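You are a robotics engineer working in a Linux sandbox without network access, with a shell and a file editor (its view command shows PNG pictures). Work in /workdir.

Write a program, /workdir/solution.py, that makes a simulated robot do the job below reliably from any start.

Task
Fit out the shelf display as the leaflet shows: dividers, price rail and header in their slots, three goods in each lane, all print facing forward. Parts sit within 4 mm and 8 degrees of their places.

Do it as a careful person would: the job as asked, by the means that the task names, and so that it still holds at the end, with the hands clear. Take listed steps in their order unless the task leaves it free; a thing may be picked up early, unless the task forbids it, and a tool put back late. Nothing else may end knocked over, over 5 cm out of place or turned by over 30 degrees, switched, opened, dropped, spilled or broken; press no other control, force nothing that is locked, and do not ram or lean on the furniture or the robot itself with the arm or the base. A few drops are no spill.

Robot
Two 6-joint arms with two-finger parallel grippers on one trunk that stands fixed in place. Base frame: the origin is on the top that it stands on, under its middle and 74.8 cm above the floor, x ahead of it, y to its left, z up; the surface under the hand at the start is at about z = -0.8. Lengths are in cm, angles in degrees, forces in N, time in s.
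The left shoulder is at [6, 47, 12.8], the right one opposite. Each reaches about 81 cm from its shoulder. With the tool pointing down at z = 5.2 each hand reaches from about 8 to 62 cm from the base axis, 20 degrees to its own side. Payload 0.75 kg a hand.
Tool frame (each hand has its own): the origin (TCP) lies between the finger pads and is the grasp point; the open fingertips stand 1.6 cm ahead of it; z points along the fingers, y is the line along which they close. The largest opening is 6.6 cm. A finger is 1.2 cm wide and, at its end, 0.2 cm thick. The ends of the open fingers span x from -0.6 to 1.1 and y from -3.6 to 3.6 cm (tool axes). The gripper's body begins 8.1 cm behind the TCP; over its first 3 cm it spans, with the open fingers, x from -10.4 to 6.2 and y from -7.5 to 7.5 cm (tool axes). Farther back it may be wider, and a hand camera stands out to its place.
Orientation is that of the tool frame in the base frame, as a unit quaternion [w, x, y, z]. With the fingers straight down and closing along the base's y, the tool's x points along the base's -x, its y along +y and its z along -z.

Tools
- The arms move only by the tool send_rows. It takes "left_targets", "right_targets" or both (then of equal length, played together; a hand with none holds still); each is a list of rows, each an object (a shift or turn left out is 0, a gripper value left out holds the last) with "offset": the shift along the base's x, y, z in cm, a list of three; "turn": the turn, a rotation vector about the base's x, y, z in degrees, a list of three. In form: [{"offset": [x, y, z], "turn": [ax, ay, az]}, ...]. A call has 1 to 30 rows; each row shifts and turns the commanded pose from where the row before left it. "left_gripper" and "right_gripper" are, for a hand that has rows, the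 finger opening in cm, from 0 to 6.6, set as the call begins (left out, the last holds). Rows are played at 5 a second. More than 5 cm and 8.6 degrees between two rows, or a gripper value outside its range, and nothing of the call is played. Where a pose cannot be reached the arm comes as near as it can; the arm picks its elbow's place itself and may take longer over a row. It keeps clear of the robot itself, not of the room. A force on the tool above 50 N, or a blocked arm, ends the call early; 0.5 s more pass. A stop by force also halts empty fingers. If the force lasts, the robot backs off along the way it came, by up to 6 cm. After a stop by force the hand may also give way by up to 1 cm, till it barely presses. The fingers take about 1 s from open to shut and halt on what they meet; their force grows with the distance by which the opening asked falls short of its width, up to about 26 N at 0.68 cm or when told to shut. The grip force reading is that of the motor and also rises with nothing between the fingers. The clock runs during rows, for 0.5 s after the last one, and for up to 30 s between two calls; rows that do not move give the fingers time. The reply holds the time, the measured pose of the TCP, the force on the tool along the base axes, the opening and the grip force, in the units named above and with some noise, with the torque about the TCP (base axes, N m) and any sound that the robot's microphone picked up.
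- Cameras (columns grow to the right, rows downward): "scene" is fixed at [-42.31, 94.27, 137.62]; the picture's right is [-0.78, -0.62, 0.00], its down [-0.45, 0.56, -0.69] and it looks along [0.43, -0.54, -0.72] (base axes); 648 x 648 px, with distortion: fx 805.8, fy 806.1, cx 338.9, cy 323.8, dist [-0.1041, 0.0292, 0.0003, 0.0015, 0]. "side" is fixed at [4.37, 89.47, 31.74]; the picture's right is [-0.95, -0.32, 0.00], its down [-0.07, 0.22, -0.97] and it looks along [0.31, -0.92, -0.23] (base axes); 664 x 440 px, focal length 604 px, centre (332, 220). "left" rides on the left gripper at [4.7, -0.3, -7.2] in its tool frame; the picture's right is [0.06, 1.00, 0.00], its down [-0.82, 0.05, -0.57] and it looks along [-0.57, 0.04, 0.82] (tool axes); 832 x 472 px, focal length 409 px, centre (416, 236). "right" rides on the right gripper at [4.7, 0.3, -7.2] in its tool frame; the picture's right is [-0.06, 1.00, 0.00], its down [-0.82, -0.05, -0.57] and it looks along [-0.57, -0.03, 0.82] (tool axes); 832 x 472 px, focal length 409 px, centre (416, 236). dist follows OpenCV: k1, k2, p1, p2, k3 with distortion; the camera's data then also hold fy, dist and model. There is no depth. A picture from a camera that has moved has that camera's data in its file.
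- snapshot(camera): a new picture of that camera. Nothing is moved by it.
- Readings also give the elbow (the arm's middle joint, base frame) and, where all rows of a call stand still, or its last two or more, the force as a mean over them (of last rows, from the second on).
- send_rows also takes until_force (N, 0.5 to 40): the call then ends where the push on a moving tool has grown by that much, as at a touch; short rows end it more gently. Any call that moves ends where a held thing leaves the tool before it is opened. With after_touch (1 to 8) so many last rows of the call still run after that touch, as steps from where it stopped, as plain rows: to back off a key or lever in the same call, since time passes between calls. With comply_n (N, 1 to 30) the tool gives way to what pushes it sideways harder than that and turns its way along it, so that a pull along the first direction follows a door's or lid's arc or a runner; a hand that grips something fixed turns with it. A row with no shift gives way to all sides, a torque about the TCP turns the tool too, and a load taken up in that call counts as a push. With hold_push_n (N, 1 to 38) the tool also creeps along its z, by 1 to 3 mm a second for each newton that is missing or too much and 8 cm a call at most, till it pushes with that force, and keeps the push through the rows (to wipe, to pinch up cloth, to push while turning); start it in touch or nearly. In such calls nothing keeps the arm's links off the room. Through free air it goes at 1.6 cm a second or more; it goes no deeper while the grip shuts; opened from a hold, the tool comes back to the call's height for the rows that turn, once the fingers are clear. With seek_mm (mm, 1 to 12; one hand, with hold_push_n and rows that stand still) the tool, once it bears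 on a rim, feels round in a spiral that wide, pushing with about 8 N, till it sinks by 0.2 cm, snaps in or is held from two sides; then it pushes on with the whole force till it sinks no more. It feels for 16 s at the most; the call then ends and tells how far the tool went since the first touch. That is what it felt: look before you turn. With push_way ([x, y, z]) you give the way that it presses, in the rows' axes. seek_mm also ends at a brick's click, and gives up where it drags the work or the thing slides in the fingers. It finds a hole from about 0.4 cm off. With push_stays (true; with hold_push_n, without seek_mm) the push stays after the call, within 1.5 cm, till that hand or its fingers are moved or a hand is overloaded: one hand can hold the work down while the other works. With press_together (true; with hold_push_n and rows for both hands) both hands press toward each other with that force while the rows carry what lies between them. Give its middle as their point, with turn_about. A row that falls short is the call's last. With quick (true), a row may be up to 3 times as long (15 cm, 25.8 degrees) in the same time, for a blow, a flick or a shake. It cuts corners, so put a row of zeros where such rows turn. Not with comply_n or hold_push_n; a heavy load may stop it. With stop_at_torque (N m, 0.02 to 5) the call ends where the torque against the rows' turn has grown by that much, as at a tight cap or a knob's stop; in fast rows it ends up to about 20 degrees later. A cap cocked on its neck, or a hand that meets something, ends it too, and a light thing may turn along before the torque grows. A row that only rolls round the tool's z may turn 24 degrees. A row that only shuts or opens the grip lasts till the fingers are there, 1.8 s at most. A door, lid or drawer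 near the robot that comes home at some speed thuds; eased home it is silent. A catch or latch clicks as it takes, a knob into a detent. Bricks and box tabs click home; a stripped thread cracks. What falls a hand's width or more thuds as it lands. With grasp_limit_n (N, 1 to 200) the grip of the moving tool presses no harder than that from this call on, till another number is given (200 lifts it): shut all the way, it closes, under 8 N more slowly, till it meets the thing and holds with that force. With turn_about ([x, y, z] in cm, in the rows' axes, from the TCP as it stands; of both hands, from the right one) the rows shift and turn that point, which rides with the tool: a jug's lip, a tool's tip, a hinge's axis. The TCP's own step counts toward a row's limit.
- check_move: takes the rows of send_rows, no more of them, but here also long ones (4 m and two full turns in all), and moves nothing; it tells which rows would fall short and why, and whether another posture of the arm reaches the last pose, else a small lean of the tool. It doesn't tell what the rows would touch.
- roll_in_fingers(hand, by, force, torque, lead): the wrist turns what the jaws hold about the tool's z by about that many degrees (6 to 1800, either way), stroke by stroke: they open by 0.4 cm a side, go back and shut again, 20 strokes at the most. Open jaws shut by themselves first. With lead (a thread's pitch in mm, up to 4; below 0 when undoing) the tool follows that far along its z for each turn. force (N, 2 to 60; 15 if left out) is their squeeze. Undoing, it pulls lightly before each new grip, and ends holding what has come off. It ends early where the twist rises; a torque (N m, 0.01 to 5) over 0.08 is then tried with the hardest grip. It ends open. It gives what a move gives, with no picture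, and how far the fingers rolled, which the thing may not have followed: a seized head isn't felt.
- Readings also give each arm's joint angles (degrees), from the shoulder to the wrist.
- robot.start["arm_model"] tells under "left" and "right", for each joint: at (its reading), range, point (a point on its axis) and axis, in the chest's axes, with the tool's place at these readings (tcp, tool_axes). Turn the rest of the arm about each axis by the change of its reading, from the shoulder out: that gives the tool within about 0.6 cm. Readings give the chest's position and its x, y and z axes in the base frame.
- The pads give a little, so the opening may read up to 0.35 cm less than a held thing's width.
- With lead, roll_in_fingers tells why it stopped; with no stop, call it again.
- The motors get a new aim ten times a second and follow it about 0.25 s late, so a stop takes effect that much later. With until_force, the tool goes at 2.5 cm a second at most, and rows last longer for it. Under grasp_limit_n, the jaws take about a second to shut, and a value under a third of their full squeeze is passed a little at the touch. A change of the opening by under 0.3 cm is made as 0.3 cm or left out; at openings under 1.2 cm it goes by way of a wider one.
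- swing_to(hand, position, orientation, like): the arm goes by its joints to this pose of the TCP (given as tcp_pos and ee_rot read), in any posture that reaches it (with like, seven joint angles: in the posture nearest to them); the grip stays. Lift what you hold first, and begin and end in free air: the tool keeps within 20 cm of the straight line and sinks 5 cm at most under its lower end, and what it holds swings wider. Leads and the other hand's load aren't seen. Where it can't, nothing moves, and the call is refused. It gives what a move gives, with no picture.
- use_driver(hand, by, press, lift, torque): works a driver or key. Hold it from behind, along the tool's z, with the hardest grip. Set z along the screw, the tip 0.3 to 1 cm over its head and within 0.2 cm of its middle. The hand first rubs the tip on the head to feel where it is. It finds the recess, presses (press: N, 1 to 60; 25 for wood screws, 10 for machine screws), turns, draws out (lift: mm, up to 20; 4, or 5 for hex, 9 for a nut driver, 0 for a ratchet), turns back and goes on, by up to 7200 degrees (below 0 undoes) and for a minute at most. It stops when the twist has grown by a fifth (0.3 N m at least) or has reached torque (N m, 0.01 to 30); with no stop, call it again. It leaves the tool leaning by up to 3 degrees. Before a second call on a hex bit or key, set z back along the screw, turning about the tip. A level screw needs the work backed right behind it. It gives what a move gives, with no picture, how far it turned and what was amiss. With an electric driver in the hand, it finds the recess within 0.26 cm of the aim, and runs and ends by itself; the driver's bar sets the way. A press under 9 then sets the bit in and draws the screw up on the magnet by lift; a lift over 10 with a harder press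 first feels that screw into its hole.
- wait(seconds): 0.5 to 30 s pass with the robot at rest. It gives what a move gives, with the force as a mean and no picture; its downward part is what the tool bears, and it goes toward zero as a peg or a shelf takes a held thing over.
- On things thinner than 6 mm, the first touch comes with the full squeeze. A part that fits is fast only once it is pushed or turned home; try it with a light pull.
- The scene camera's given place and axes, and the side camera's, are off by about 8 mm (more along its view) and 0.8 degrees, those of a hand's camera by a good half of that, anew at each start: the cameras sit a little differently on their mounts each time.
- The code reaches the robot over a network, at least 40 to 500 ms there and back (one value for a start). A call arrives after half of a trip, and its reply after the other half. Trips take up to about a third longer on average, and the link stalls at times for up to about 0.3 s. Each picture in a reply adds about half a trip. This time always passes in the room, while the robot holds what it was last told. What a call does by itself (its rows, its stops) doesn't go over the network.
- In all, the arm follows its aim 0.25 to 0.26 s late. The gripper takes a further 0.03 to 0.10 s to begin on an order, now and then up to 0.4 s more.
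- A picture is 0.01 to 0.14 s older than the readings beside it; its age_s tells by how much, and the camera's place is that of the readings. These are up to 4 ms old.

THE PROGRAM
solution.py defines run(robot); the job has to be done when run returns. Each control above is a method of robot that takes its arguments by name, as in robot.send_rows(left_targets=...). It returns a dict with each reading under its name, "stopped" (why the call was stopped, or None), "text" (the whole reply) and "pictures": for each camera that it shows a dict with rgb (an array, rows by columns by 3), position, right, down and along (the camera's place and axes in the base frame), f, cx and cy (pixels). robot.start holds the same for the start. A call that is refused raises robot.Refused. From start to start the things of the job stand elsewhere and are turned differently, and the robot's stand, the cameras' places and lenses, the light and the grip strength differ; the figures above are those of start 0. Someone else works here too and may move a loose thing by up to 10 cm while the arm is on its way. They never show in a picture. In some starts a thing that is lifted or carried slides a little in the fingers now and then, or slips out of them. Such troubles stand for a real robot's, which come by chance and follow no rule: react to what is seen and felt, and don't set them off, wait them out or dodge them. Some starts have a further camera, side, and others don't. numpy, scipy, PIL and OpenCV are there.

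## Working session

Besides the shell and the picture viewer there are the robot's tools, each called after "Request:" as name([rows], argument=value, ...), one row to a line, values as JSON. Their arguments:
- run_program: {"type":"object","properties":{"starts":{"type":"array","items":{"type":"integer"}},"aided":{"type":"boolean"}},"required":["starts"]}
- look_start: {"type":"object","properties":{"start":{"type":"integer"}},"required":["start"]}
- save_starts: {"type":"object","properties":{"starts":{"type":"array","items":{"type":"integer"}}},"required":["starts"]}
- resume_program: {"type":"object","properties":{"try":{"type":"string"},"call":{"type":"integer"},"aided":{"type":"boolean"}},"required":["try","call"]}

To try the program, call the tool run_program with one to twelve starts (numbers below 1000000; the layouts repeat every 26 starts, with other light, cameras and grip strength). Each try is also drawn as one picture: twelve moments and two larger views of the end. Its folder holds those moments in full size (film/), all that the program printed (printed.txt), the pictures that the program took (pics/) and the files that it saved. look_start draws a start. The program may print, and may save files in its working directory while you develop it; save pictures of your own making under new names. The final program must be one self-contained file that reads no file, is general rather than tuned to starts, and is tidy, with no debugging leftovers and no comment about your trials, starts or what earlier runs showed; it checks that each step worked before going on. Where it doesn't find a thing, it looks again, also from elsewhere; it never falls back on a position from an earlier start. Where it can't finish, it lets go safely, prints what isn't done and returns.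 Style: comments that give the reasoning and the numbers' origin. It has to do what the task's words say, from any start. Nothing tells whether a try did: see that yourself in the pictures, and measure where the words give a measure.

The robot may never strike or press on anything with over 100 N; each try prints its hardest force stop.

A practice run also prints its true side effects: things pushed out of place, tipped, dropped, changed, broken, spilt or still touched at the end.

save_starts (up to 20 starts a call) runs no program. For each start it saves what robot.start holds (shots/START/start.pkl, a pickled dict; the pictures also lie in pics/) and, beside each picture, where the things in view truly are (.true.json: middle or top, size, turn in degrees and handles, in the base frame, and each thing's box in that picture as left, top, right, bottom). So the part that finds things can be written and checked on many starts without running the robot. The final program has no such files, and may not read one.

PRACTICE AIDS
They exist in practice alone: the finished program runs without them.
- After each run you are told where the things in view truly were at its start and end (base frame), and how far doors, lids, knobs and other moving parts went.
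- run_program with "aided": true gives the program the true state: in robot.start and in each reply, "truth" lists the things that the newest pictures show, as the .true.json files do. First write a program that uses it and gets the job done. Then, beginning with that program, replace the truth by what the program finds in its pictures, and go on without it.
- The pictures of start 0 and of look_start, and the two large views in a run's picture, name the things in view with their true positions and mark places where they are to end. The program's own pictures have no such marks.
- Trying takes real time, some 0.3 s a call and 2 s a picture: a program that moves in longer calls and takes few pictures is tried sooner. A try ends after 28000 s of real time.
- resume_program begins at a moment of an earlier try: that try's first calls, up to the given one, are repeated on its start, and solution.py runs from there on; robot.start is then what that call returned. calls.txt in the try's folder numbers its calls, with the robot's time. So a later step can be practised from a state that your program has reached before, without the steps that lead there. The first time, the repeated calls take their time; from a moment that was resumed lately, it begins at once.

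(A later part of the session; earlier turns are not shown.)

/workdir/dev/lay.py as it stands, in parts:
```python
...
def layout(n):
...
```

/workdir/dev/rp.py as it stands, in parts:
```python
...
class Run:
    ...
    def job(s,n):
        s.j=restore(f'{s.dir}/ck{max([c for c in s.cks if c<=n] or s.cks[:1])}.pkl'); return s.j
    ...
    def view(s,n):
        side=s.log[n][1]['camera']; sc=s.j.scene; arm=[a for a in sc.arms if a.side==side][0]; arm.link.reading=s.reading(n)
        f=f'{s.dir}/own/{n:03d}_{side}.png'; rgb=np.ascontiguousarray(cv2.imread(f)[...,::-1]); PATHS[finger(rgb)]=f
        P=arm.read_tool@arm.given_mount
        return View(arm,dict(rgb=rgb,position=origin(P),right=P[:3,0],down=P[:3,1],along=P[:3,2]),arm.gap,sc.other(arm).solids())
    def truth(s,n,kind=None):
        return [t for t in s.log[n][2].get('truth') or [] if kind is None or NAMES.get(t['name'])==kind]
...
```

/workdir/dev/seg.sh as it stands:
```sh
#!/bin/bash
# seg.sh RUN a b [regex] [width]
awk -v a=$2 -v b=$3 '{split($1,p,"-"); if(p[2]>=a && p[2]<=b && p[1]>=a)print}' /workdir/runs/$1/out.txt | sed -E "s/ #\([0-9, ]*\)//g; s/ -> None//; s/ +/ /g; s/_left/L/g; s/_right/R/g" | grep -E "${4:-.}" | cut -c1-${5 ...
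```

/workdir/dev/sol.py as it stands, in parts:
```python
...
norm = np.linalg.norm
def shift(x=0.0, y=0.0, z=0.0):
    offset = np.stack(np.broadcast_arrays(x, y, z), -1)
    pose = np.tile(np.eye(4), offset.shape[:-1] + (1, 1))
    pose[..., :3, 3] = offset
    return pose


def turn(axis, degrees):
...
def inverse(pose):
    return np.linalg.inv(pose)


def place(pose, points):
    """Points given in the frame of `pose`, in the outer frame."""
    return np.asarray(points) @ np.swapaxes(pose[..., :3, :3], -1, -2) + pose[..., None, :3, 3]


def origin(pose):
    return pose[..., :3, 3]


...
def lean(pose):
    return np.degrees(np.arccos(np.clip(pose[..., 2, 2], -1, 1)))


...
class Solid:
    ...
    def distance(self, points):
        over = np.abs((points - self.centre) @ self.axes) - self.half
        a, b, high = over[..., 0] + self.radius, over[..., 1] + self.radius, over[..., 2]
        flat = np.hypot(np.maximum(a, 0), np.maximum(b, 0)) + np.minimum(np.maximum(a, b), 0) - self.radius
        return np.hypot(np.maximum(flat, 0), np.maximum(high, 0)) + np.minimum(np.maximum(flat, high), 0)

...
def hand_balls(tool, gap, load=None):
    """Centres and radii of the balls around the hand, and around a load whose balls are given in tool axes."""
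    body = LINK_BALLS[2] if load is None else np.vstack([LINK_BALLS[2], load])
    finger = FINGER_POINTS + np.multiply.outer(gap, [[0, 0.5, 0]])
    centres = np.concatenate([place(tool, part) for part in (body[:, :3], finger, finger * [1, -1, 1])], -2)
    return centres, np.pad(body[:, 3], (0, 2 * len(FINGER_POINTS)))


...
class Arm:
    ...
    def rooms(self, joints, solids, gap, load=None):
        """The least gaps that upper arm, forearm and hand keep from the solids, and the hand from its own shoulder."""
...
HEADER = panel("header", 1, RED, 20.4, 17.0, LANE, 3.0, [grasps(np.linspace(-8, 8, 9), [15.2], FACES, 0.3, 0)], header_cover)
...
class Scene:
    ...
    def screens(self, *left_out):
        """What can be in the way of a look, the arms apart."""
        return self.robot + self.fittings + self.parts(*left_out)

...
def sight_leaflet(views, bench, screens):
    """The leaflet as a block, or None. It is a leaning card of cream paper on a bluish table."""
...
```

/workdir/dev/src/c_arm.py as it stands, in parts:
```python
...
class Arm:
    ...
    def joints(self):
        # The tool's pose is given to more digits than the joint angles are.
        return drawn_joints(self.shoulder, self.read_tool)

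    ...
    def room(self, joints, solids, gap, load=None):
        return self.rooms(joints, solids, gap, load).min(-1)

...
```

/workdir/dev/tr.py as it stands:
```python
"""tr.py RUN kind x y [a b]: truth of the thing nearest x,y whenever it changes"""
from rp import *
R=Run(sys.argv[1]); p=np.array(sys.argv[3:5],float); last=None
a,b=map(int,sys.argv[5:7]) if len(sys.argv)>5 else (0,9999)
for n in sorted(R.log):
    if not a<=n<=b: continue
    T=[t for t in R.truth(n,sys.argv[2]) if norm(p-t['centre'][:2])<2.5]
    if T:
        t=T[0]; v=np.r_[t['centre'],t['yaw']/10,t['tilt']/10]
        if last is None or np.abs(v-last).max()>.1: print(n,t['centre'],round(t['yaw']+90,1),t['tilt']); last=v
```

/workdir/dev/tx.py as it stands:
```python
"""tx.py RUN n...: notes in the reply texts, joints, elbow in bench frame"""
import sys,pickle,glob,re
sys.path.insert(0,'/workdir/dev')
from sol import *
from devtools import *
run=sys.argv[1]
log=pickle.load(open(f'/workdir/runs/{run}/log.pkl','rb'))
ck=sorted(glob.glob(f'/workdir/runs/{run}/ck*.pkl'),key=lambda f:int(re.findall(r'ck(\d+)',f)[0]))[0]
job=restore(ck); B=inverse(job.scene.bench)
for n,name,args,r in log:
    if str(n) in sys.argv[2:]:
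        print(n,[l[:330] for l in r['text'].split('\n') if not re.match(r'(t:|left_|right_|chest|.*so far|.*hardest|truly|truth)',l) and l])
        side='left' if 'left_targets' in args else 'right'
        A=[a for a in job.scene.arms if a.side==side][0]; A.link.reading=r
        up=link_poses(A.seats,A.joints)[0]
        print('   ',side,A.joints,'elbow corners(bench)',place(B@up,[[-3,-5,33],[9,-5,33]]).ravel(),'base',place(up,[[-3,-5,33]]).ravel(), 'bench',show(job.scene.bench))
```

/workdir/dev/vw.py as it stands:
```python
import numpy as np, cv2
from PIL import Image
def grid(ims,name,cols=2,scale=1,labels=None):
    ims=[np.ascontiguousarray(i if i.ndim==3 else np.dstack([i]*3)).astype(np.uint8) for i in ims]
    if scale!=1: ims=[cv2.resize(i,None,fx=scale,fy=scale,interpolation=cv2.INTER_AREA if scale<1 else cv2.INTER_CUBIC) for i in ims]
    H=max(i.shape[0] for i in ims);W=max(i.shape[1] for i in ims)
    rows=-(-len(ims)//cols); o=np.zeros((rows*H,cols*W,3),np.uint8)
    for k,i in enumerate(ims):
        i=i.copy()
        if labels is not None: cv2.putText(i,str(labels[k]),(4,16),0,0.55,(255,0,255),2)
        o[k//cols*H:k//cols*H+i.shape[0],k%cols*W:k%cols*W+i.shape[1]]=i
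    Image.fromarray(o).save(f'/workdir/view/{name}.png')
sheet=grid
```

```bash
cd /workdir/dev && python3 - <<'EOF'
import cv2,glob
from vw import sheet
F=['../runs/027_start42/own/544_right.png','../runs/027_start42/own/548_right.png','../runs/027_start44/own/651_right.png','../runs/027_start44/own/653_right.png']
sheet([cv2.imread(f)[...,::-1] for f in F],'a',2,.8,labels=[f.split('/')[-1] for f in F])
EOF
python3 sl.py 2>&1 | tail -30; cat src/b_solid.py | sed -n '1,200p' | grep -n "" | sed -n '45,80p'; sed -n '1,135p' src/c_arm.py
```

```text
Traceback (most recent call last):
  File "/workdir/dev/sl.py", line 5, in <module>
    for d in sorted(glob.glob(f'/workdir/runs/{sys.argv[1]}_*')):
                                               ~~~~~~~~^^^
IndexError: list index out of range
45:        """Whether the lines of sight from `eye` to `points` pass through the block."""
46:        start = (eye - self.centre) @ self.axes
47:        way = (points - eye) @ self.axes + 1e-9
48:        first, second = (-self.half - start) / way, (self.half - start) / way
49:        enter, leave = np.minimum(first, second).max(-1), np.maximum(first, second).min(-1)
50:        enter, leave = np.maximum(enter, 0), np.minimum(leave, 1)
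51:        hidden = enter < leave
52:        if self.radius:
53:            middle = eye + (points - eye) * ((enter + leave) / 2)[..., None]
54:            hidden &= self.distance(middle) < 0.1
55:        return hidden
56:
57:
58:def room_among(solids, centres, radii):
59:    """The least gap between the solids and each of the sets of balls in `centres`."""
60:    points = centres.reshape(-1, 3)
61:    radius = np.broadcast_to(radii, centres.shape[:-1]).ravel()
62:    columns, reach = points.T.copy(), radius + FAR
63:    gaps = np.full(len(points), FAR)
64:    for solid in solids:
65:        near = np.flatnonzero(np.abs(columns[Y] - solid.centre[Y]) < solid.extent[Y] + reach)
66:        for axis in (Z, X):
67:            near = near[np.abs(columns[axis, near] - solid.centre[axis]) < solid.extent[axis] + reach[near]]
68:        if len(near):
69:            gaps[near] = np.minimum(gaps[near], solid.distance(points[near]) - radius[near])
70:    return gaps.reshape(centres.shape[:-1]).min(-1)
71:
72:
73:def in_sight(solids, eye, points):
74:    free = np.ones(np.broadcast_shapes(eye.shape, points.shape)[:-1], bool)
75:    ends = np.vstack([eye.reshape(-1, 3), points])
76:    low, high = ends.min(0), ends.max(0)
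77:    for solid in solids:
78:        if (solid.centre + solid.extent > low).all() and (solid.centre - solid.extent < high).all():
79:            free &= ~solid.hides(eye, points)
80:    return free


# ---------------------------------------------------------------------------
# The arms: their shape, their limits, and how to get soft joints with friction
# to where they are wanted.
# ---------------------------------------------------------------------------

WIDEST = 6.6
PAD = np.array([0.35, 0, 0.7])  # the middle of the pads in tool axes, between the TCP and the fingertips
# Inside the joints' ranges, and away from the stretched elbow and the straight wrist.
JOINT_LOW = np.array([-172, -100, 26, -172, 12, -172])
JOINT_HIGH = np.array([172, 66, 172, 172, 123, 172])

# Blocks around the arm, measured in pictures from the other hand: link, x, y and z range.
ARM_BLOCKS = [(0, (-2, 2), (-2, 2), (8, 30)),                  # upper arm
              (0, (1.5, 8), (-5, 5), (28, 32)),                # elbow
              (1, (-3, 3), (-3, 3), (2, 32)),                  # forearm
              (2, (-3.2, 3.2), (-3.2, 3.2), (-22, -13)),       # wrist
              (2, (-11.7, 1.7), (-2.4, 2.4), (-13.7, -9.3)),   # motor and bracket
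              (2, (-2.8, 2.6), (-7.5, 7.5), (-10, -7.5)),      # the fingers' runner
              (2, (2.5, 7), (-1.5, 1.5), (-9.8, -6.8))]        # camera
# Cross sections of a finger: z, its x range, and its y range counted from the pad.
FINGER_SECTIONS = np.array([(1.58, -0.15, 1.1, 0.0, 0.2), (-3.7, -2.2, 2.6, 0.3, 2.6), (-7.0, -2.3, 2.7, 0.3, 2.7)])


def finger_points():
    """Points along the long edges of the finger on the +y side."""
    sections = np.vstack([np.linspace(*FINGER_SECTIONS[:2], 8), np.linspace(*FINGER_SECTIONS[1:], 3)[1:]])
    return np.array([(x, y, z) for z, back, front, inner, outer in sections
                     for x, y in ((back, inner), (back, outer), ((back + front) / 2, outer), (front, outer), (front, inner))])


LINK_SOLIDS = [[Solid.spanning(np.eye(4), *ranges) for on, *ranges in ARM_BLOCKS if on == link] for link in range(3)]
LINK_BALLS = [np.vstack([solid.balls() for solid in solids]) for solids in LINK_SOLIDS]
SHOULDER = Solid.spanning(np.eye(4), (-3.5, 3.5), (-5.5, 5.5), (-4, 30), 2.0)
FINGER_POINTS = finger_points()


def hand_balls(tool, gap, load=None):
    """Centres and radii of the balls around the hand, and around a load whose balls are given in tool axes."""
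    body = LINK_BALLS[2] if load is None else np.vstack([LINK_BALLS[2], load])
    finger = FINGER_POINTS + np.multiply.outer(gap, [[0, 0.5, 0]])
    centres = np.concatenate([place(tool, part) for part in (body[:, :3], finger, finger * [1, -1, 1])], -2)
    return centres, np.pad(body[:, 3], (0, 2 * len(FINGER_POINTS)))


def hand_solids(tool, gap):
    solids = [solid.moved(tool) for solid in LINK_SOLIDS[2]]
    sections = np.vstack([np.linspace(*FINGER_SECTIONS[:2], 4), FINGER_SECTIONS[2]])
    for side, (thin, (z, back, front, _, outer)) in itertools.product((1, -1), zip(sections, sections[1:])):
        solids.append(Solid.spanning(tool, (back, front), sorted((side * gap / 2, side * (gap / 2 + outer))), (z, thin[0])))
    return solids


def joint_room(joints):
    """How many degrees the joints keep from their limits; below zero where they can't be had."""
    # With the hand rolled far round, its bracket meets the forearm before the wrist's own limit.
    bracket = JOINT_HIGH[4] - 0.6 * (np.abs(joints[..., 5]) - 125) - joints[..., 4]
    # Right over the shoulder, the wrist's place no longer tells the robot which way the arm is to face.
    outward = np.sin(np.radians(joints[..., 1] + 11)) + np.sin(np.radians(joints[..., 1] + joints[..., 2]))
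    room = np.min([np.minimum(joints - JOINT_LOW, JOINT_HIGH - joints).min(-1), bracket, 60 * (outward - 0.25)], 0)
    return np.nan_to_num(room, nan=-90.0)


def eased(length, top_speed):
    """Shares of the way at which the rows end, with a gentle start and stop."""
    steps = np.arange(int(length / top_speed) + 3) + 1.0
    steps = np.minimum(np.minimum(steps, steps[::-1]), 3)
    return np.cumsum(steps) / steps.sum()


class Setback(Exception):
    """A step did not go as meant; the job looks again and goes on from what it finds."""


class Lag:
    """How far each joint's aim has to lead it: by its friction, plus a part that weight takes up.

    Both are tracked by a Kalman filter, from where the joints come to rest after each move.
    """

    def __init__(self):
        # Friction as it shows in the joints' readings when a move is reversed.
        self.usual = np.array([0.3, 0.62, 0.4, 0.2, 0.12, 0.3])
        self.values = np.array([self.usual, [0, 0, -0.5, 0, 0, 0]]).T
        self.jitter = np.array([0.06, 0.08, 0.13, 0.2, 0.25, 0.25])
        self.doubt = np.array([np.diag([0.3 * friction, 0.5]) ** 2 for friction in self.values[:, 0]])

    def lead(self, push, path):
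        # At the shoulder, sag and friction both grow with the moment of the outstretched arm.
        moment = np.sin(np.radians([path[:, 1] + 11, path[:, 1] + path[:, 2]])).T @ [0.92, 0.6]
        lead = self.values[:, 0] * push + self.values[:, 1]
        lead[:, 1] += 0.7 * (np.abs(moment) - 1) * self.values[1, 0] * push[:, 1] - 1.1 * moment
        return lead

    def unsettle(self, degrees):
        self.doubt += np.diag([0.3 * degrees, degrees]) ** 2 * np.array([0.1, 1, 0.3, 0.1, 0.1, 0.1])[:, None, None]

    def learn(self, push, short_by, elbow):
        # The robot meets its aim to a millimetre, which takes more degrees the straighter the elbow is.
        jitter = self.jitter / np.sin(np.radians(elbow - 11) / 2) ** np.array([0, 1, 1, 0, 0.5, 0])
        terms = np.c_[push, np.ones(6)] * (np.abs(push[:, None]) > 0.9)
        spread = np.einsum("jab,jb->ja", self.doubt, terms)
        gain = spread / ((terms * spread).sum(1) + jitter**2)[:, None]
        self.values += gain * np.clip(short_by, -1, 1)[:, None]
        self.values[:, 0] = np.clip(self.values[:, 0], 0.4 * self.usual, 1.7 * self.usual)
        self.doubt -= gain[:, :, None] * spread[:, None]


class Link:
    """The robot together with its newest readings, which hold for both arms."""

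    def __init__(self, robot):
        self.robot, self.reading = robot, robot.start

    def call(self, name, **arguments):
        try:
            self.reading = getattr(self.robot, name)(**arguments)
        except self.robot.Refused as refusal:
            raise Setback(f"the robot refused {name}: {refusal}") from refusal


class Arm:
    def __init__(self, link, side):
        self.link, self.side = link, side
        self.shoulder = np.array([6, 47 if side == "left" else -47, 12.8])
        start = link.robot.start
        self.lens = Lens(start["pictures"][side])
        self.aim = shift(*self.read("tcp_pos"))  # the robot's commanded pose, in its own terms
        self.aim[:3, :3] = Rotation.from_matrix(np.transpose(start["arm_model"][side]["tool_axes"])).as_matrix()
        self.aim_known = False
        self.given_mount = inverse(self.aim) @ picture_pose(start["pictures"][side])
        self.drawn = np.array([shift(*self.shoulder), shift(), shift(ELBOW_STEP, 0, UPPER_ARM), shift(z=FOREARM),
                               shift(), shift(), self.given_mount])
        self.assume(np.zeros((7, 6)))
```

View /workdir/view/a.png

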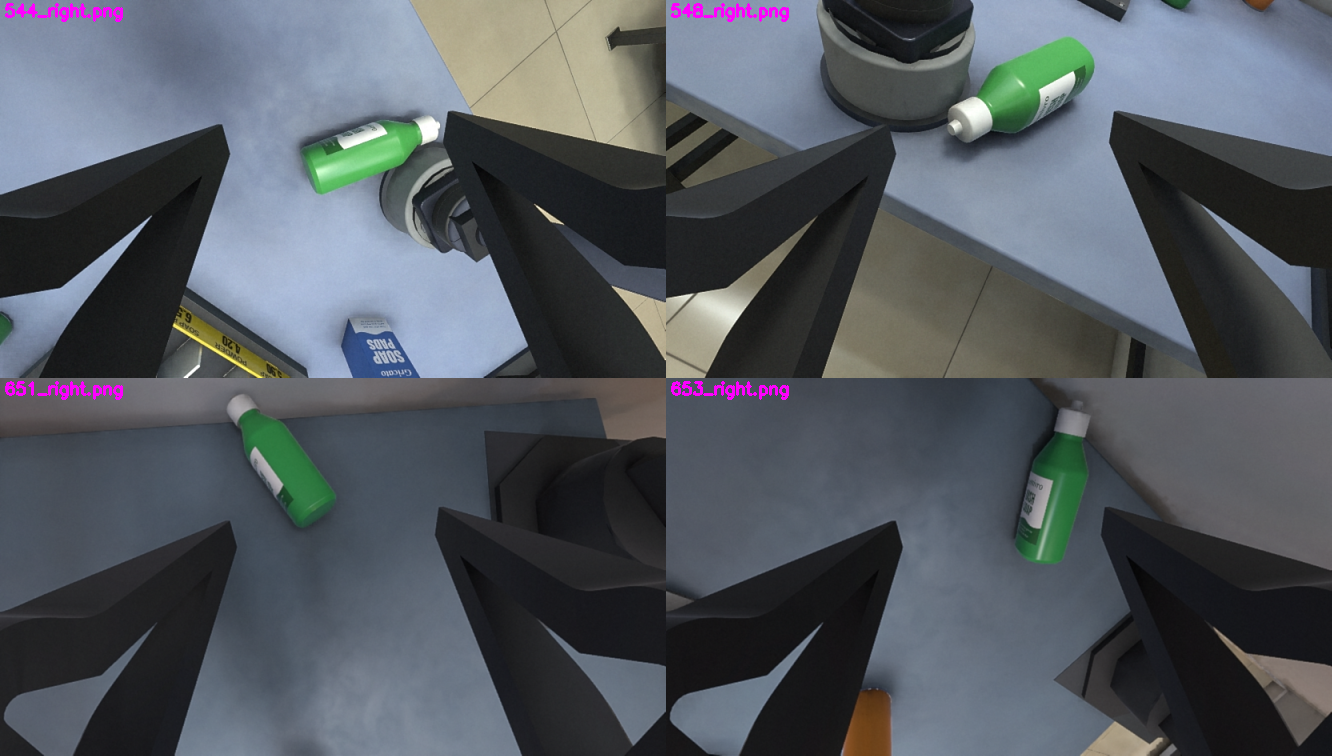

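```bash
cd /workdir/dev && cat sl.py | head -30; python3 sl.py 027; python3 sl.py 025;  ./seg.sh 027_start48 690 722 '' 170 | tail -32; python3 tx.py 027_start48 705 | cut -c1-400
```

```text
"""sl.py PREFIX: slides of loads in the fingers, by truth"""
from rp import *
import collections
cnt=collections.Counter()
for d in sorted(glob.glob(f'/workdir/runs/{sys.argv[1]}_*')):
    if not os.path.exists(d+'/log.pkl'): continue
    R=Run(os.path.basename(d))
    if not R.cks: continue
    try: j=R.job(0)
    except Exception as e: print(d,'old'); continue
    for arm in j.scene.arms:
        last=None; side=arm.side
        for n in sorted(R.log):
            name,a,r=R.log[n]
            if 'left_tcp_pos' not in r: continue
            arm.link.reading=r
            if r['stopped'] and 'left the tool' in r['stopped'] and side+'_targets' in a: print(d[14:],n,side,'OUT',last and last[0],'after',round(r['t']-t0,1),'s')
            if r[side+'_grasp_force']<3: last=None; continue
            T=[t for t in R.truth(n) if t['name'] in NAMES and (t['name'] in ('shelf divider','price rail','header board'))==(arm.gap<1) and (last is None or t['name']==last[0])]
            if not T: continue
            loc=[place(inverse(arm.tool),[t['centre']])[0] for t in T]
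            k=np.argmin([norm(l-(last[1] if last else [0,0,3]))+3*abs(l[1]) for l in loc])
            if last is None: cnt[T[k]['name']]+=1; t0=r['t']; n0=n
            elif .45<norm((loc[k]-last[1])[[0,2]])<5 and n>n0+1 and not arm.pressed: print(d[14:],n,side,T[k]['name'],loc[k]-last[1],'tilt',last[2],T[k]['tilt'],'F',r[side+'_grasp_force'],'z',T[k]['foot_top_z'][0],'t',round(r['t']-t0,1))
            last=(T[k]['name'],loc[k],T[k]['tilt'])
print(cnt)
027_start42 327 right soap pad box [-0.37  0.06  0.66] tilt 1 1 F 6.1 z 14.1 t 6.4
027_start42 428 right scouring powder can [0.74 0.1  0.4 ] tilt 8 41 F 9.6 z 15.1 t 23.7
027_start42 431 right scouring powder can [-0.38 -0.3  -0.25] tilt 1 1 F 9.6 z 15.4 t 35.7
027_start42 466 right soap pad box [-0.93  0.16 -0.17] tilt 0 8 F 7.9 z 16.6 t 13.3
027_start42 526 right OUT dish soap bottle after 2.7 s
027_start43 533 right scouring powder can [-0.46  0.18  0.07] tilt 0 0 F 10.8 z 16.4 t 13.0
027_start43 653 right OUT None after 3.9 s
027_start44 364 left dish soap bottle [ 0.56 -0.57  0.11] tilt 0 0 F 9.9 z 16.3 t 13.3
027_start44 406 right scouring powder can [0.59 0.19 0.34] tilt 0 5 F 10.1 z 21.2 t 19.7
027_start44 452 right soap pad box [ 0.56 -0.46  0.17] tilt 0 5 F 7.7 z 21.2 t 13.1
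027_start44 491 right dish soap bottle [-0.65 -0.11 -0.07] tilt 0 0 F 8.9 z 15.8 t 18.7
027_start44 603 right soap pad box [ 0.5  -0.4   0.05] tilt 0 6 F 7.8 z 15.8 t 13.2
027_start44 638 right OUT dish soap bottle after 6.6 s
027_start46 369 right dish soap bottle [-0.29  0.09  0.66] tilt 1 1 F 9.4 z 14.8 t 11.9
027_start46 442 right soap pad box [-0.56  0.11  0.05] tilt 0 0 F 4.0 z 16.0 t 13.5
027_start46 525 right scouring powder can [0.46 0.03 0.3 ] tilt 0 12 F 9.9 z 15.8 t 13.6
027_start46 684 right scouring powder can [ 0.47 -0.21  0.09] tilt 1 8 F 9.3 z 13.6 t 13.4
027_start48 211 left shelf divider [-0.33  0.05  0.34] tilt 1 0 F 27.0 z 14.6 t 11.1
027_start48 300 right soap pad box [-0.72 -0.28  0.01] tilt 0 0 F 5.4 z 15.1 t 12.2
027_start48 328 right soap pad box [-0.15 -0.01  0.45] tilt 0 0 F 4.7 z 1.1 t 3.8
027_start48 353 right dish soap bottle [ 0.48 -0.38  0.08] tilt 0 0 F 10.0 z 15.3 t 19.7
027_start48 433 right scouring powder can [-0.79 -0.86 -0.23] tilt 0 1 F 10.1 z 15.0 t 13.7
027_start48 509 right dish soap bottle [0.98 0.71 0.17] tilt 0 14 F 10.2 z 15.0 t 22.1
027_start48 511 right dish soap bottle [-0.98 -0.4  -0.37] tilt 12 1 F 10.1 z 15.0 t 33.4
027_start48 848 right dish soap bottle [-0.7  -0.53 -0.21] tilt 1 1 F 10.2 z 14.8 t 21.3
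027_start48 902 right scouring powder can [ 1.08  0.39 -0.16] tilt 0 2 F 10.0 z 15.1 t 13.4
Counter({'shelf divider': 51, 'soap pad box': 40, 'dish soap bottle': 37, 'scouring powder can': 29, 'price rail': 20, 'header board': 8})
025_start2 519 right scouring powder can [-0.62  0.   -0.2 ] tilt 0 6 F 11.1 z 17.2 t 12.8
025_start2 630 right scouring powder can [-0.44  0.06 -0.12] tilt 1 1 F 11.3 z 15.7 t 12.5
025_start23 483 left dish soap bottle [-0.58 -0.27 -0.11] tilt 1 6 F 10.7 z 14.1 t 13.1
025_start23 595 left soap pad box [ 0.54 -0.2  -0.01] tilt 0 39 F 5.7 z 17.8 t 24.7
025_start23 301 right soap pad box [ 0.43 -0.24  0.26] tilt 0 3 F 6.6 z 21.0 t 13.0
025_start23 376 right scouring powder can [0.51 0.21 0.15] tilt 0 44 F 10.0 z 17.4 t 14.5
025_start23 514 right scouring powder can [-0.47 -0.35 -0.13] tilt 0 8 F 9.5 z 22.3 t 13.0
025_start4 728 left OUT dish soap bottle after 5.6 s
025_start5 257 left shelf divider [ 0.21 -0.14  0.66] tilt 0 0 F 32.8 z 16.7 t 11.1
025_start5 340 left price rail [-0.35 -0.37  0.36] tilt 3 19 F 32.7 z 25.1 t 13.7
025_start5 647 left dish soap bottle [ 0.57  0.5  -0.13] tilt 0 3 F 10.5 z 17.3 t 13.4
025_start5 849 left OUT dish soap bottle after 4.9 s
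025_start5 683 right scouring powder can [-0.58 -0.4  -0.03] tilt 1 7 F 10.0 z 16.4 t 21.9
025_start5 821 right dish soap bottle [-0.61 -0.3   0.18] tilt 10 1 F 9.6 z 17.2 t 22.3
025_start5 998 right OUT scouring powder can after 12.3 s
025_start6 69 right shelf divider [-0.71  0.37 -0.17] tilt 5 0 F 32.7 z 17.0 t 8.9
025_start6 123 right shelf divider [-0.44  0.45 -0.19] tilt 15 0 F 32.7 z 17.0 t 7.6
025_start6 328 right dish soap bottle [0.8  0.7  0.31] tilt 1 11 F 10.0 z 22.2 t 15.4
025_start6 366 right scouring powder can [ 0.67 -0.74 -0.01] tilt 0 0 F 10.0 z 17.2 t 10.1
025_start6 406 right soap pad box [-1.62 -0.33 -0.15] tilt 0 10 F 7.0 z 15.9 t 12.8
025_start6 407 right soap pad box [ 0.54 -1.29 -0.11] tilt 10 4 F 7.4 z 16.5 t 19.3
025_start6 476 right scouring powder can [ 0.61 -0.1  -0.13] tilt 0 0 F 10.3 z 17.6 t 12.8
025_start6 515 right soap pad box [ 1.   -0.27  0.04] tilt 4 0 F 6.6 z 17.2 t 24.8
025_start6 615 right dish soap bottle [ 1.15  0.47 -0.23] tilt 0 0 F 9.9 z 16.2 t 12.3
025_start6 657 right scouring powder can [-0.32 -1.02  0.54] tilt 0 6 F 10.0 z 18.3 t 12.9
025_start6 658 right scouring powder can [ 0.51 -0.27 -0.02] tilt 6 1 F 9.3 z 19.7 t 16.9
025_start8 379 right scouring powder can [ 0.49 -0.21  0.23] tilt 0 35 F 9.7 z 13.2 t 14.3
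025_start8 380 right scouring powder can [-0.45 -0.21 -0.07] tilt 35 15 F 9.5 z 13.7 t 20.9
025_start8 422 right OUT soap pad box after 9.6 s
025_start8 425 right shelf divider [0.44 0.28 2.01] tilt 6 6 F 24.5 z -0.4 t 4.3
Counter({'shelf divider': 39, 'soap pad box': 31, 'dish soap bottle': 29, 'scouring powder can': 24, 'price rail': 16, 'header board': 6})
 702-703 last_look right bottle<20.30 -49.36 -0.29 h-98.0 l0.0> 
 698-705 take bottle<20.30 -49.36 -0.29 h-98.0 l0.0> [right,<0.22 0.00 7.66 h0.0 l170.0>,4.574,0.000] -> !! Setback('the right arm stopped: out of reach') 
 698-705 pick bottle<20.30 -49.36 -0.29 h-98.0 l0.0> [right,<0.22 0.00 7.66 h0.0 l170.0>,4.574,0.000] -> !! Setback('the right arm stopped: out of reach') 
 698-705 convey bottle<20.30 -49.36 -0.29 h-98.0 l0.0> <33.96 -5.00 1.12 h-6.6 l0.0> -> !! Setback('the right arm stopped: out of reach') 
 694-705 advance [bottle,-5.130,6.600,0,0] -> !! Setback('the right arm stopped: out of reach') (0.9s)
 706-706 rise left 
 706-708 rise right 
 705-708 recover 
 708-708 choose bottle <33.96 -5.00 1.12 h-6.6 l0.0> -> bottle<20.28 -49.30 -0.29 h-97.9 l0.0> 
 708-712 look right [18,34] -> [712R] 
 712-714 look right [18,34] -> [714R] 
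 714-714 locate bottle<20.28 -49.30 -0.29 h-97.9 l0.0> [712R,714R] [33] -> [0.573,0.561,0.039,True] <20.34 -49.30 -0.28 h-93.9 l0.0> 
 708-714 inspect bottle<20.28 -49.30 -0.29 h-97.9 l0.0> 
 714-714 grips bottle<20.34 -49.30 -0.28 h-93.9 l0.0> <20.34 -49.30 -0.28 h-93.9 l0.0> True -> [[984],#(984,)] 
 714-714 first_grips bottle<20.34 -49.30 -0.28 h-93.9 l0.0> -> [[984],#(984,)] 
 714-714 grips bottle<20.34 -49.30 -0.28 h-93.9 l0.0> <33.96 -5.00 1.12 h-6.6 l0.0> -> [[984],#(984,)] 
 714-714 cheapest bottle<20.34 -49.30 -0.28 h-93.9 l0.0> <33.96 -5.00 1.12 h-6.6 l0.0> -> [3.473,[right,<-0.35 0.00 7.61 h0.0 l180.0>,4.574,0.000],None,None] 
 714-714 plan bottle<20.34 -49.30 -0.28 h-93.9 l0.0> <33.96 -5.00 1.12 h-6.6 l0.0> -> [3.473,[right,<-0.35 0.00 7.61 h0.0 l180.0>,4.574,0.000],None,None] 
 714-714 grips bottle<20.34 -49.30 -0.28 h-93.9 l0.0> <20.34 -49.30 -0.28 h-93.9 l0.0> True -> [[984],#(984,)] 
 714-714 first_grips bottle<20.34 -49.30 -0.28 h-93.9 l0.0> -> [[984],#(984,)] 
 714-714 grips bottle<20.34 -49.30 -0.28 h-93.9 l0.0> <33.96 -5.00 1.12 h-6.6 l0.0> -> [[984],#(984,)] 
 714-714 cheapest bottle<20.34 -49.30 -0.28 h-93.9 l0.0> <33.96 -5.00 1.12 h-6.6 l0.0> -> [3.473,[right,<-0.35 0.00 7.61 h0.0 l180.0>,4.574,0.000],None,None] 
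 714-714 plan bottle<20.34 -49.30 -0.28 h-93.9 l0.0> <33.96 -5.00 1.12 h-6.6 l0.0> -> [3.473,[right,<-0.35 0.00 7.61 h0.0 l180.0>,4.574,0.000],None,None] 
 715-718 come_over right <20.36 -48.95 7.33 h117.6 l180.0> 
 718-719 snap right -> 719R 
 719-719 fit bottle<20.34 -49.30 -0.28 h-93.9 l0.0> [719R] [33] -> 0.440 <20.30 -49.40 -0.27 h-93.9 l0.0> 
 718-719 last_look right bottle<20.34 -49.30 -0.28 h-93.9 l0.0> 
 714-721 take bottle<20.34 -49.30 -0.28 h-93.9 l0.0> [right,<-0.35 0.00 7.61 h0.0 l180.0>,4.574,0.000] -> !! Setback('the right arm stopped: out of reach') 
 714-721 pick bottle<20.34 -49.30 -0.28 h-93.9 l0.0> [right,<-0.35 0.00 7.61 h0.0 l180.0>,4.574,0.000] -> !! Setback('the right arm stopped: out of reach') 
 714-721 convey bottle<20.34 -49.30 -0.28 h-93.9 l0.0> <33.96 -5.00 1.12 h-6.6 l0.0> -> !! Setback('the right arm stopped: out of reach') 
 708-721 advance [bottle,-5.130,6.600,0,0] -> !! Setback('the right arm stopped: out of reach') (0.5s)
 722-722 rise left 
705 ["right hand out of reach, approached as far as the arm can: row 7 (row 7: the arm would meet the robot's body; short by 0.9 cm and 0.0 degrees)", "right joints allow a turn about the tool's z of: [70.0, -270.0]"]
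    right [  5.13 -36.75 147.78 -14.64  73.21 100.64] elbow corners(bench) [-48.35 -48.09  37.83 -38.89 -46.31  44.99] base [-15.58 -53.86  37.46] bench <38.01 -11.68 -0.37 h-6.6 l0.0>
```

```bash
cd /workdir/dev && cat > t35.py <<'EOF'
from rp import *
R=Run('027_start48'); j=R.job(700); a=j.scene.arms[1]
np.set_printoptions(precision=1,suppress=True,linewidth=170)
for n in sorted(R.log):
    name,arg,r=R.log[n]
    if 'robot\'s body' in r['text'] or (790<n<830 and arg.get('right_gripper')==0):
        a.link.reading=r; T=a.tool; rel=shift(*-a.shoulder*[1,1,0])@T
        b=place(rel,[[-11.7,0,-9.3],[-11.7,0,-13.7],[7,0,-7],[0,7.5,-7.5],[0,-7.5,-7.5]])
        print(n,re.findall(r'short by \S+',r['text']),a.joints,'tcp',origin(rel),'x',rel[:3,0],'lean %.0f'%lean(T),'gap %.1f'%a.gap,'r,z',np.c_[norm(b[:,:2],axis=1),b[:,2]].ravel(),'room %.1f'%a.room(a.joints[None],j.scene.robot,a.gap)[0])
EOF
python3 t35.py; sed -n '/def room/,/def /p' src/c_arm.py; grep -c . ../runs/027_start48/out.txt; python3 tr.py 027_start48 leaflet 62 -17 2>&1 | tail -5; ./seg.sh 027_start48 876 884 '' 170 | head -20
```

```text
705 ['short by 0.9'] [  5.1 -36.7 147.8 -14.6  73.2 100.6] tcp [14.4 -2.7 10.1] x [ 0.1  1.  -0.2] lean 169 gap 5.4 r,z [17.9 21.4 17.5 25.7 16.5 15.7 22.2 17.5  7.2 17.5] room 1.4
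721 ['short by 0.3'] [ -6.6 -38.3 147.3  -3.8  73.  -99.3] tcp [14.3 -2.1 10.4] x [-0.1 -1.   0. ] lean 180 gap 5.4 r,z [17.9 19.7 17.9 24.1 16.6 17.4  7.  18.  22.  17.9] room 1.3
736 ['short by 0.4'] [ 29.2 -23.8 149.2 -29.7  75.8 -49.4] tcp [15.  -1.7  8.2] x [-0.1 -0.9  0.5] lean 150 gap 5.3 r,z [21.1 10.4 22.6 14.2 15.2 17.7  8.4 14.6 22.8 14.8] room 0.9
750 ['short by 0.7'] [ 18.4 -30.1 149.2 -22.9  72.2 -61.5] tcp [14.9 -1.9  8.5] x [-0.1 -0.9  0.3] lean 160 gap 5.4 r,z [20.8 13.4 21.8 17.5 15.4 17.5  8.  15.5 22.6 15.7] room 1.1
765 ['short by 0.8'] [  5.2 -36.2 147.7 -14.1  73.  100.7] tcp [14.5 -2.5 10. ] x [ 0.1  1.  -0.2] lean 170 gap 5.4 r,z [17.9 21.2 17.5 25.5 16.7 15.7 22.2 17.4  7.3 17.4] room 1.4
781 ['short by 0.6'] [ 45.   -0.1 146.  -38.7  89.9 -27.6] tcp [15.  -1.6  8.3] x [-0.  -0.5  0.9] lean 119 gap 5.4 r,z [20.2  2.7 23.   4.9 15.3 17.9  9.8 12.  23.4 12. ] room 0.7
795 ['short by 0.7'] [  7.5 -36.5 148.4 -14.7  72.3 -80.5] tcp [14.5 -2.1  9.8] x [-0.1 -1.   0.2] lean 170 gap 5.5 r,z [19.1 16.8 19.6 21.1 16.  17.9  7.1 17.2 22.1 17.1] room 1.2
811 [] [ -8.1 -34.5 151.5  -3.8  64.5  -7.8] tcp [14.6 -2.5  7.4] x [-1.   0.1 -0. ] lean 180 gap 4.2 r,z [26.5 16.8 26.5 21.2  7.9 14.4 16.3 14.9 17.  15. ] room 3.0
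    def rooms(self, joints, solids, gap, load=None):
        """The least gaps that upper arm, forearm and hand keep from the solids, and the hand from its own shoulder."""
        *links, tool = link_poses(self.seats, joints)
        upper, fore = (room_among(solids, place(link, balls[:, :3]), balls[:, 3]) for link, balls in zip(links, LINK_BALLS))
        centres, radii = hand_balls(tool, gap, load)
        # The upper arm strays a third as far from its path as the hand does, so its room counts threefold.
        return np.stack([3 * upper, fore, room_among(solids, centres, radii),
                         room_among([SHOULDER], place(inverse(links[0]), centres), radii)], -1)

    def room(self, joints, solids, gap, load=None):
1937
 876-879 come_over right <56.05 -48.00 9.32 h67.4 l170.0> 
 880-881 snap right -> 881R 
 881-881 fit can<55.87 -48.43 -0.36 h-142.5 l0.0> [881R] [35] -> 0.344 <55.86 -48.46 -0.35 h-142.4 l0.0> 
 880-881 last_look right can<55.87 -48.43 -0.36 h-142.5 l0.0> 
 884-884 rise left 
```

```bash
cd /workdir/dev && cat > t36.py <<'EOF'
from rp import *
np.set_printoptions(precision=1,suppress=True,linewidth=170)
for d in sorted(glob.glob(f'/workdir/runs/{sys.argv[1]}_*')):
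  R=Run(os.path.basename(d)); last=None
  for n in sorted(R.log):
    T=[t for t in R.truth(n) if t['name']=='leaflet']
    if T:
        c=np.array(T[0]['centre'])
        if last is not None and norm(c-last[1])>.15: print(d[14:],last[0],n,last[1],c)
        last=(n,c)
EOF
python3 t36.py '02[567]'; sed -n '/def send/,$p' src/c_arm.py
```

```text
025_start1 38 39 [60.  -5.8 12.4] [58.7 81.7 12.4]
025_start1 41 43 [58.7 81.7 12.4] [60.  -5.8 12.4]
025_start23 39 43 [62.5 -1.6 11.9] [58.6 88.1 11.9]
025_start23 50 51 [58.6 88.1 11.9] [62.5 -1.6 11.9]
025_start23 52 53 [62.5 -1.6 11.9] [58.6 88.1 11.9]
025_start23 57 58 [58.6 88.1 11.9] [62.5 -1.6 11.9]
025_start4 35 39 [64.3  2.1 13.1] [59.  86.6 13.1]
025_start4 40 43 [59.  86.6 13.1] [64.3  2.1 13.1]
025_start5 43 44 [58.1 -5.1 13.5] [55.  83.4 13.5]
025_start5 62 63 [55.  83.4 13.5] [58.1 -5.1 13.5]
026_start10 766 767 [59.2  0.8 13.4] [46.2 87.3 13.4]
026_start10 772 773 [46.2 87.3 13.4] [59.2  0.8 13.4]
026_start10 780 787 [59.2  0.8 13.4] [46.2 87.3 13.4]
026_start10 791 800 [46.2 87.3 13.4] [59.2  0.8 13.4]
026_start10 800 811 [59.2  0.8 13.4] [46.2 87.3 13.4]
026_start10 814 817 [46.2 87.3 13.4] [59.2  0.8 13.4]
026_start10 838 839 [59.2  0.8 13.4] [46.2 87.3 13.4]
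026_start10 840 841 [46.2 87.3 13.4] [48.2 89.5 14. ]
026_start10 842 843 [48.2 89.5 14. ] [59.2  0.8 13.4]
026_start10 903 904 [59.2  0.8 13.4] [46.6 95.7 13.4]
026_start10 905 906 [46.6 95.7 13.4] [59.2  0.8 13.4]
026_start10 918 921 [59.2  0.8 13.4] [46.6 95.7 13.4]
026_start10 922 923 [46.6 95.7 13.4] [59.2  0.8 13.4]
026_start10 1340 1345 [59.2  0.8 13.4] [46.6 95.7 13.4]
026_start10 1346 1347 [46.6 95.7 13.4] [59.2  0.8 13.4]
026_start10 1459 1468 [59.2  0.8 13.4] [46.6 95.7 13.4]
026_start10 1469 1470 [46.6 95.7 13.4] [59.2  0.8 13.4]
026_start9 45 46 [60.5 -3.8 12.9] [54.1 85.6 12.9]
026_start9 47 48 [54.1 85.6 12.9] [60.5 -3.8 12.9]
026_start9 49 50 [60.5 -3.8 12.9] [54.1 85.6 12.9]
026_start9 52 53 [54.1 85.6 12.9] [60.5 -3.8 12.9]
027_start48 882 883 [ 61.9 -17.7  13.3] [ 62.8 -17.9  13.3]
    def send(self, aims, gap=None, **options):
        """Play rows that take the robot's commanded pose through `aims`."""
        # Out of a press, the commanded pose may have more than a row's length to come back.
        aims = [*blend(self.aim, aims[0], np.linspace(0, 1, int(stride(self.aim, aims[0]) / 4.5) + 2)[1:]), *aims[1:]]
        rows = [{"offset": (origin(after) - origin(before)).tolist(), "turn": rotation_between(before, after).tolist()}
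                for before, after in zip([self.aim, *aims], aims)]
        if gap is not None:
            options[f"{self.side}_gripper"] = float(np.clip(gap, 0, WIDEST))
        for first in range(0, len(rows), 30):
            self.link.call("send_rows", **{f"{self.side}_targets": rows[first:first + 30]}, **options)
            self.aim = aims[:first + 30][-1]
            if self.load is not None:
                self.load.pose = self.tool @ self.hold
            # After a stop, or rows that fell short, the robot counts on from about where the tool is.
            if self.link.reading["stopped"] or "as far as the arm can" in self.link.reading["text"]:
                self.aim, self.aim_known = self.read_tool, False
                raise Setback(f"the {self.side} arm stopped: {self.link.reading['stopped'] or 'out of reach'}")

    def play(self, path, free=True):
        """Take the joints through `path`, a row each; `free` says that nothing will be touched."""
        if joint_room(path).min() < min(joint_room(self.joints), 0) - 2:
            raise Setback(f"the {self.side} arm cannot reach that far")
        start = self.joints
        steps = np.diff(np.vstack([start, path]), axis=0)
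        # A joint with next to nothing to do is left in the middle of its friction band.
        push = np.clip(steps * len(path) / self.lag.jitter, -1, 1)
        aims = link_poses(self.drawn, path + self.lag.lead(push, path))[2]
        self.send([*aims, aims[-1], aims[-1]])  # two still rows let it come to rest before it is read
        self.lag.unsettle(0.02 + 0.01 * norm(steps.sum(0)[1:5]))
        if free and not self.pressed:
            stuck = np.abs(self.joints - start) < 0.02  # such a joint lacks more than its short way tells
            self.lag.learn(push[-1], path[-1] - self.joints + 0.12 * stuck * push[-1], path[-1, 2])

    def sweep(self, joints, speed):
        """Go straight in joint space, `speed` cm a row at most."""
        if not self.aim_known:
            with suppress(Setback):
                self.reset_aim()
        start = self.joints
        tools = self.tool_at(np.linspace(start, joints, 9))
        length = 8 * stride(tools[:-1], tools[1:]).max()
        self.play(start + eased(length, speed)[:, None] * (joints - start))

    def glide(self, tool, speed=1.0, free=True):
        """Take the tool along a straight line."""
        self.play(self.joints_for(blend(self.tool, tool, eased(stride(self.tool, tool), speed))), free)

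    def settle(self, tool, point=(0, 0, 0), within=0.1):
        """Glide to `tool`, and mend what is left until `point`, which rides with it, is in place."""
        lag, misses = copy.deepcopy(self.lag), []
        while len(misses) < 6:
            misses.append((place(self.tool, [point]) - place(tool, [point])) * [1, 1, 0.6])
            if (norm(misses[-1]) < within * (0.9 + 0.1 * len(misses))
                    and norm(rotation_between(self.tool, tool)) < 0.7 + 3 * within):
                return
            # In free air mending moves end within 2 mm or so, now on this side and now on that.
            lasting = min(norm(np.mean(misses[-3:], 0)), norm(misses[-1])) if len(misses) > 3 else 0
            if lasting > 0.6 or self.pressed and (lasting > 0.25 or len(misses) > 1 and norm(misses[-1]) > 0.6):
                self.lag = lag
                raise Setback(f"something holds the {self.side} hand up")
            self.glide(tool)

    def grip(self, gap, **options):
        self.send([self.aim], gap, **options)
        self.lag.unsettle(0.2)  # a load may have come or gone
```

```bash
cd /workdir/dev && cat > t37.py <<'EOF'
from rp import *
np.set_printoptions(precision=1,suppress=True,linewidth=170)
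for d in sorted(glob.glob(f'/workdir/runs/{sys.argv[1]}_*')):
  R=Run(os.path.basename(d)); j=R.job(0); S=j.scene
  L=S.fittings[-1]
  T=[t for n in sorted(R.log)[:80] for t in R.truth(n) if t['name']=='leaflet' and t['centre'][1]<50][0]
  w,dd,h=T['size']; F=shift(*T['centre'][:2],T['foot_top_z'][0])@turn(Z,T['yaw']+90)
  hd=[t for n in sorted(R.log)[:80] for t in R.truth(n) if t['name']=='header board'][0]; off=origin([t for t in S.things if t.kind is HEADER][0].pose)[:2]-hd['centre'][:2]
  C=place(F,[[-dd/2,-w/2,0],[-dd/2,w/2,0],[dd/2,-w/2,h]])+[*off,0]
  loc=(C-L.centre)@L.axes
  print(d[14:],T['size'],'front gaps',loc[:,0]+L.half[0],'right end',loc[[0,2],1]+L.half[1],'left',round(L.half[1]-loc[1,1],1),'top',round(L.half[2]-loc[2,2],1))
  if d.endswith('48'):
    j=R.job(880); a=j.scene.arms[1]
    for n in range(880,885):
        a.link.reading=R.log[n][2]; c,r=hand_balls(a.tool,a.gap); k=np.argmin(L.distance(c)-r)
        print(n,R.log[n][0],origin(a.tool),R.log[n][2]['right_force'],a.rooms(a.joints[None],[L],a.gap),place(inverse(a.tool),c[k:k+1]),(c[k]-L.centre)@L.axes+L.half)
EOF
python3 t37.py '02[67]'
```

```text
026_start10 [43.5, 20.0, 27.5] front gaps [ 0.1 -0.   4.8] right end [0.4 0.5] left 0.1 top -2.1
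026_start11 [41.1, 18.8, 26.0] front gaps [0.2 0.2 4.6] right end [0.4 0.3] left 0.1 top -2.0
026_start13 [42.6, 19.5, 26.9] front gaps [-0.4  0.1  4.1] right end [0.7 0.5] left 0.1 top -1.5
026_start14 [45.1, 20.7, 28.5] front gaps [0.2 0.2 5.1] right end [0.3 0.3] left -0.0 top -2.3
026_start15 [40.8, 18.7, 25.8] front gaps [0.6 0.2 5. ] right end [0.3 0.5] left 0.1 top -2.3
026_start3 [41.5, 19.0, 26.2] front gaps [0.  0.  4.5] right end [0.2 0.2] left 0.1 top -2.0
026_start7 [45.4, 20.8, 28.7] front gaps [0.1 0.2 5. ] right end [0.7 0.7] left 0.1 top -2.1
026_start9 [41.1, 18.9, 26.0] front gaps [-0.5  0.   4. ] right end [ 0.2 -0.1] left 0.3 top -1.7
027_start42 [45.2, 20.7, 28.6] front gaps [0.2 0.2 5. ] right end [0.3 0.3] left -0.1 top -2.4
027_start43 [41.7, 19.1, 26.3] front gaps [0.1 0.1 4.7] right end [0.5 0.5] left -0.0 top -1.9
027_start44 [44.1, 20.2, 27.8] front gaps [ 0.4 -0.2  5.1] right end [0.3 0.6] left 0.2 top -2.3
027_start45 [38.9, 17.8, 24.6] front gaps [-0.2 -0.   4. ] right end [0.6 0.5] left 0.1 top -1.6
027_start46 [44.0, 20.2, 27.8] front gaps [ 0.3 -0.1  5.1] right end [-0.   0.1] left 0.2 top -2.2
027_start47 [42.0, 19.3, 26.5] front gaps [0.1 0.2 4.7] right end [0.4 0.4] left 0.2 top -1.8
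027_start48 [43.5, 20.0, 27.5] front gaps [-0.1  0.1  4.6] right end [-9.5 -9.7] left 4.2 top -6.1
880 send_rows [ 56.2 -48.   14.7] [0.3, 0.3, 0.8] [[9. 3. 3. 3.]] [[ -9.5   0.  -11.5]] [-2.6 -7.9 26.5]Traceback (most recent call last):
  File "/workdir/dev/t37.py", line 15, in <module>
    a.link.reading=R.log[n][2]; c,r=hand_balls(a.tool,a.gap); k=np.argmin(L.distance(c)-r)
                                               ^^^^^^
  File "/workdir/dev/sol.py", line 374, in tool
    return self.tool_at(self.joints)
                        ^^^^^^^^^^^
  File "/workdir/dev/sol.py", line 370, in joints
    return drawn_joints(self.shoulder, self.read_tool)
                                       ^^^^^^^^^^^^^^
  File "/workdir/dev/sol.py", line 363, in read_tool
    pose = shift(*self.read("tcp_pos"))
                  ~~~~~~~~~^^^^^^^^^^^
  File "/workdir/dev/sol.py", line 359, in read
    return self.link.reading[f"{self.side}_{name}"]
           ~~~~~~~~~~~~~~~~~^^^^^^^^^^^^^^^^^^^^^^^
KeyError: 'right_tcp_pos'
```

```bash
cd /workdir/dev && grep -h "sight_leaflet" ../runs/027_start48/out.txt | cut -c1-250; cat > t38.py <<'EOF'
from rp import *
import sol
np.set_printoptions(precision=0,suppress=True,linewidth=200)
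ws=sol.warmth_step; rec=[]
def w2(*a): r=ws(*a); rec.append(r); return r
sol.warmth_step=w2
for d in sorted(glob.glob(f'/workdir/runs/{sys.argv[1]}_*')):
  R=Run(os.path.basename(d)); j=R.job(0); S=j.scene; S.fittings.pop()
  N=[n for n in sorted(R.log) if n<=min(R.cks) and R.log[n][0]=='snapshot']
  V=[R.view(n) for n in N]; rec.clear(); L=sol.sight_leaflet(V,S.bench,S.screens()); y=np.arange(11,34,.2); s=''
  for r in rec[1:3]:
    k=[i for i in np.argsort(-r) if r[i]==r[max(0,i-5):i+6].max()][:3]; s+=' | '+' '.join('%.1f:%.0f'%(y[i],1000*r[i]) for i in k)
  print(d[14:],N[-2:],'%.0f'%(1000*rec[0].max()),s, L and '%.1f'%(2*L.half[1]))
EOF
python3 t38.py '02[67]'; python3 - <<'EOF'
from lay import *
o=[]
for n in range(26):
    if n==12: continue
    S=layout(n).scene
    for L in S.fittings:
        if L.half[2]>10:
            y=place(inverse(S.bench),[L.centre])[0,1]
            if y<50: o.append((y-L.half[1],y+L.half[1],2*L.half[1]))
print(np.min(o,0),np.max(o,0))
EOF
```

```text
  56-56    sight_leaflet [20] <38.01 -11.68 -0.37 h-6.6 l0.0> [35] -> solid<66.91 -11.11 8.00 h-6.6 l28.0>[ 8.1  19.1  13.68] 
026_start10 [44, 46] 40  | 25.0:34 15.0:15 27.6:10 | 18.8:33 13.4:5 11.0:1 44.0
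026_start11 [53, 55] 39  | 23.8:36 14.4:13 33.8:6 | 17.6:33 12.2:6 21.2:2 41.6
026_start13 [74, 76] 34  | 24.4:28 15.0:12 33.4:5 | 18.6:33 12.6:4 31.6:2 43.2
026_start14 [48, 50] 40  | 25.6:36 15.2:18 18.0:9 | 19.6:34 11.0:8 13.4:7 45.4
026_start15 [45, 48] 39  | 24.6:34 15.4:17 11.8:8 | 16.6:35 33.6:9 11.2:6 41.4
026_start3 [64, 66] 38  | 23.8:36 14.6:15 11.0:3 | 17.8:36 12.6:6 14.6:1 41.8
026_start7 [55, 57] 38  | 27.0:33 16.8:14 11.6:4 | 18.8:31 12.4:7 15.0:2 46.0
026_start9 [51, 54] 40  | 25.6:36 16.6:20 12.8:10 | 15.8:36 11.0:4 33.2:2 41.6
027_start42 [42, 44] 38  | 25.6:31 15.6:20 32.4:12 | 19.6:33 13.6:5 11.2:4 45.4
027_start43 [51, 55] 39  | 19.6:34 28.0:4 24.2:2 | 22.4:29 12.8:12 16.8:3 42.2
027_start44 [64, 66] 39  | 29.4:35 19.2:17 13.4:5 | 15.0:29 11.6:2 19.0:1 44.6
027_start45 [44, 46] 40  | 23.8:33 15.0:12 27.2:6 | 15.4:34 24.4:3 21.8:3 39.4
027_start46 [68, 70] 37  | 29.2:21 19.0:16 13.0:12 | 15.2:30 30.8:3 18.4:2 44.6
027_start47 [59, 61] 39  | 15.8:31 18.2:6 21.0:5 | 26.6:24 16.6:8 13.4:5 42.6
027_start48 [54, 56] 39  | 15.0:16 24.6:15 33.4:7 | 19.0:33 13.6:6 26.6:4 38.2
027_start50 [49, 51] 39  | 23.4:35 14.0:15 29.6:5 | 17.8:36 12.8:7 25.6:6 41.4
027_start51 [56, 58] 39  | 27.4:29 17.4:17 11.2:17 | 17.4:32 11.2:6 25.8:3 45.0
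[-29.65  14.05  38.9 ] [-15.87  26.13  45.2 ]
```

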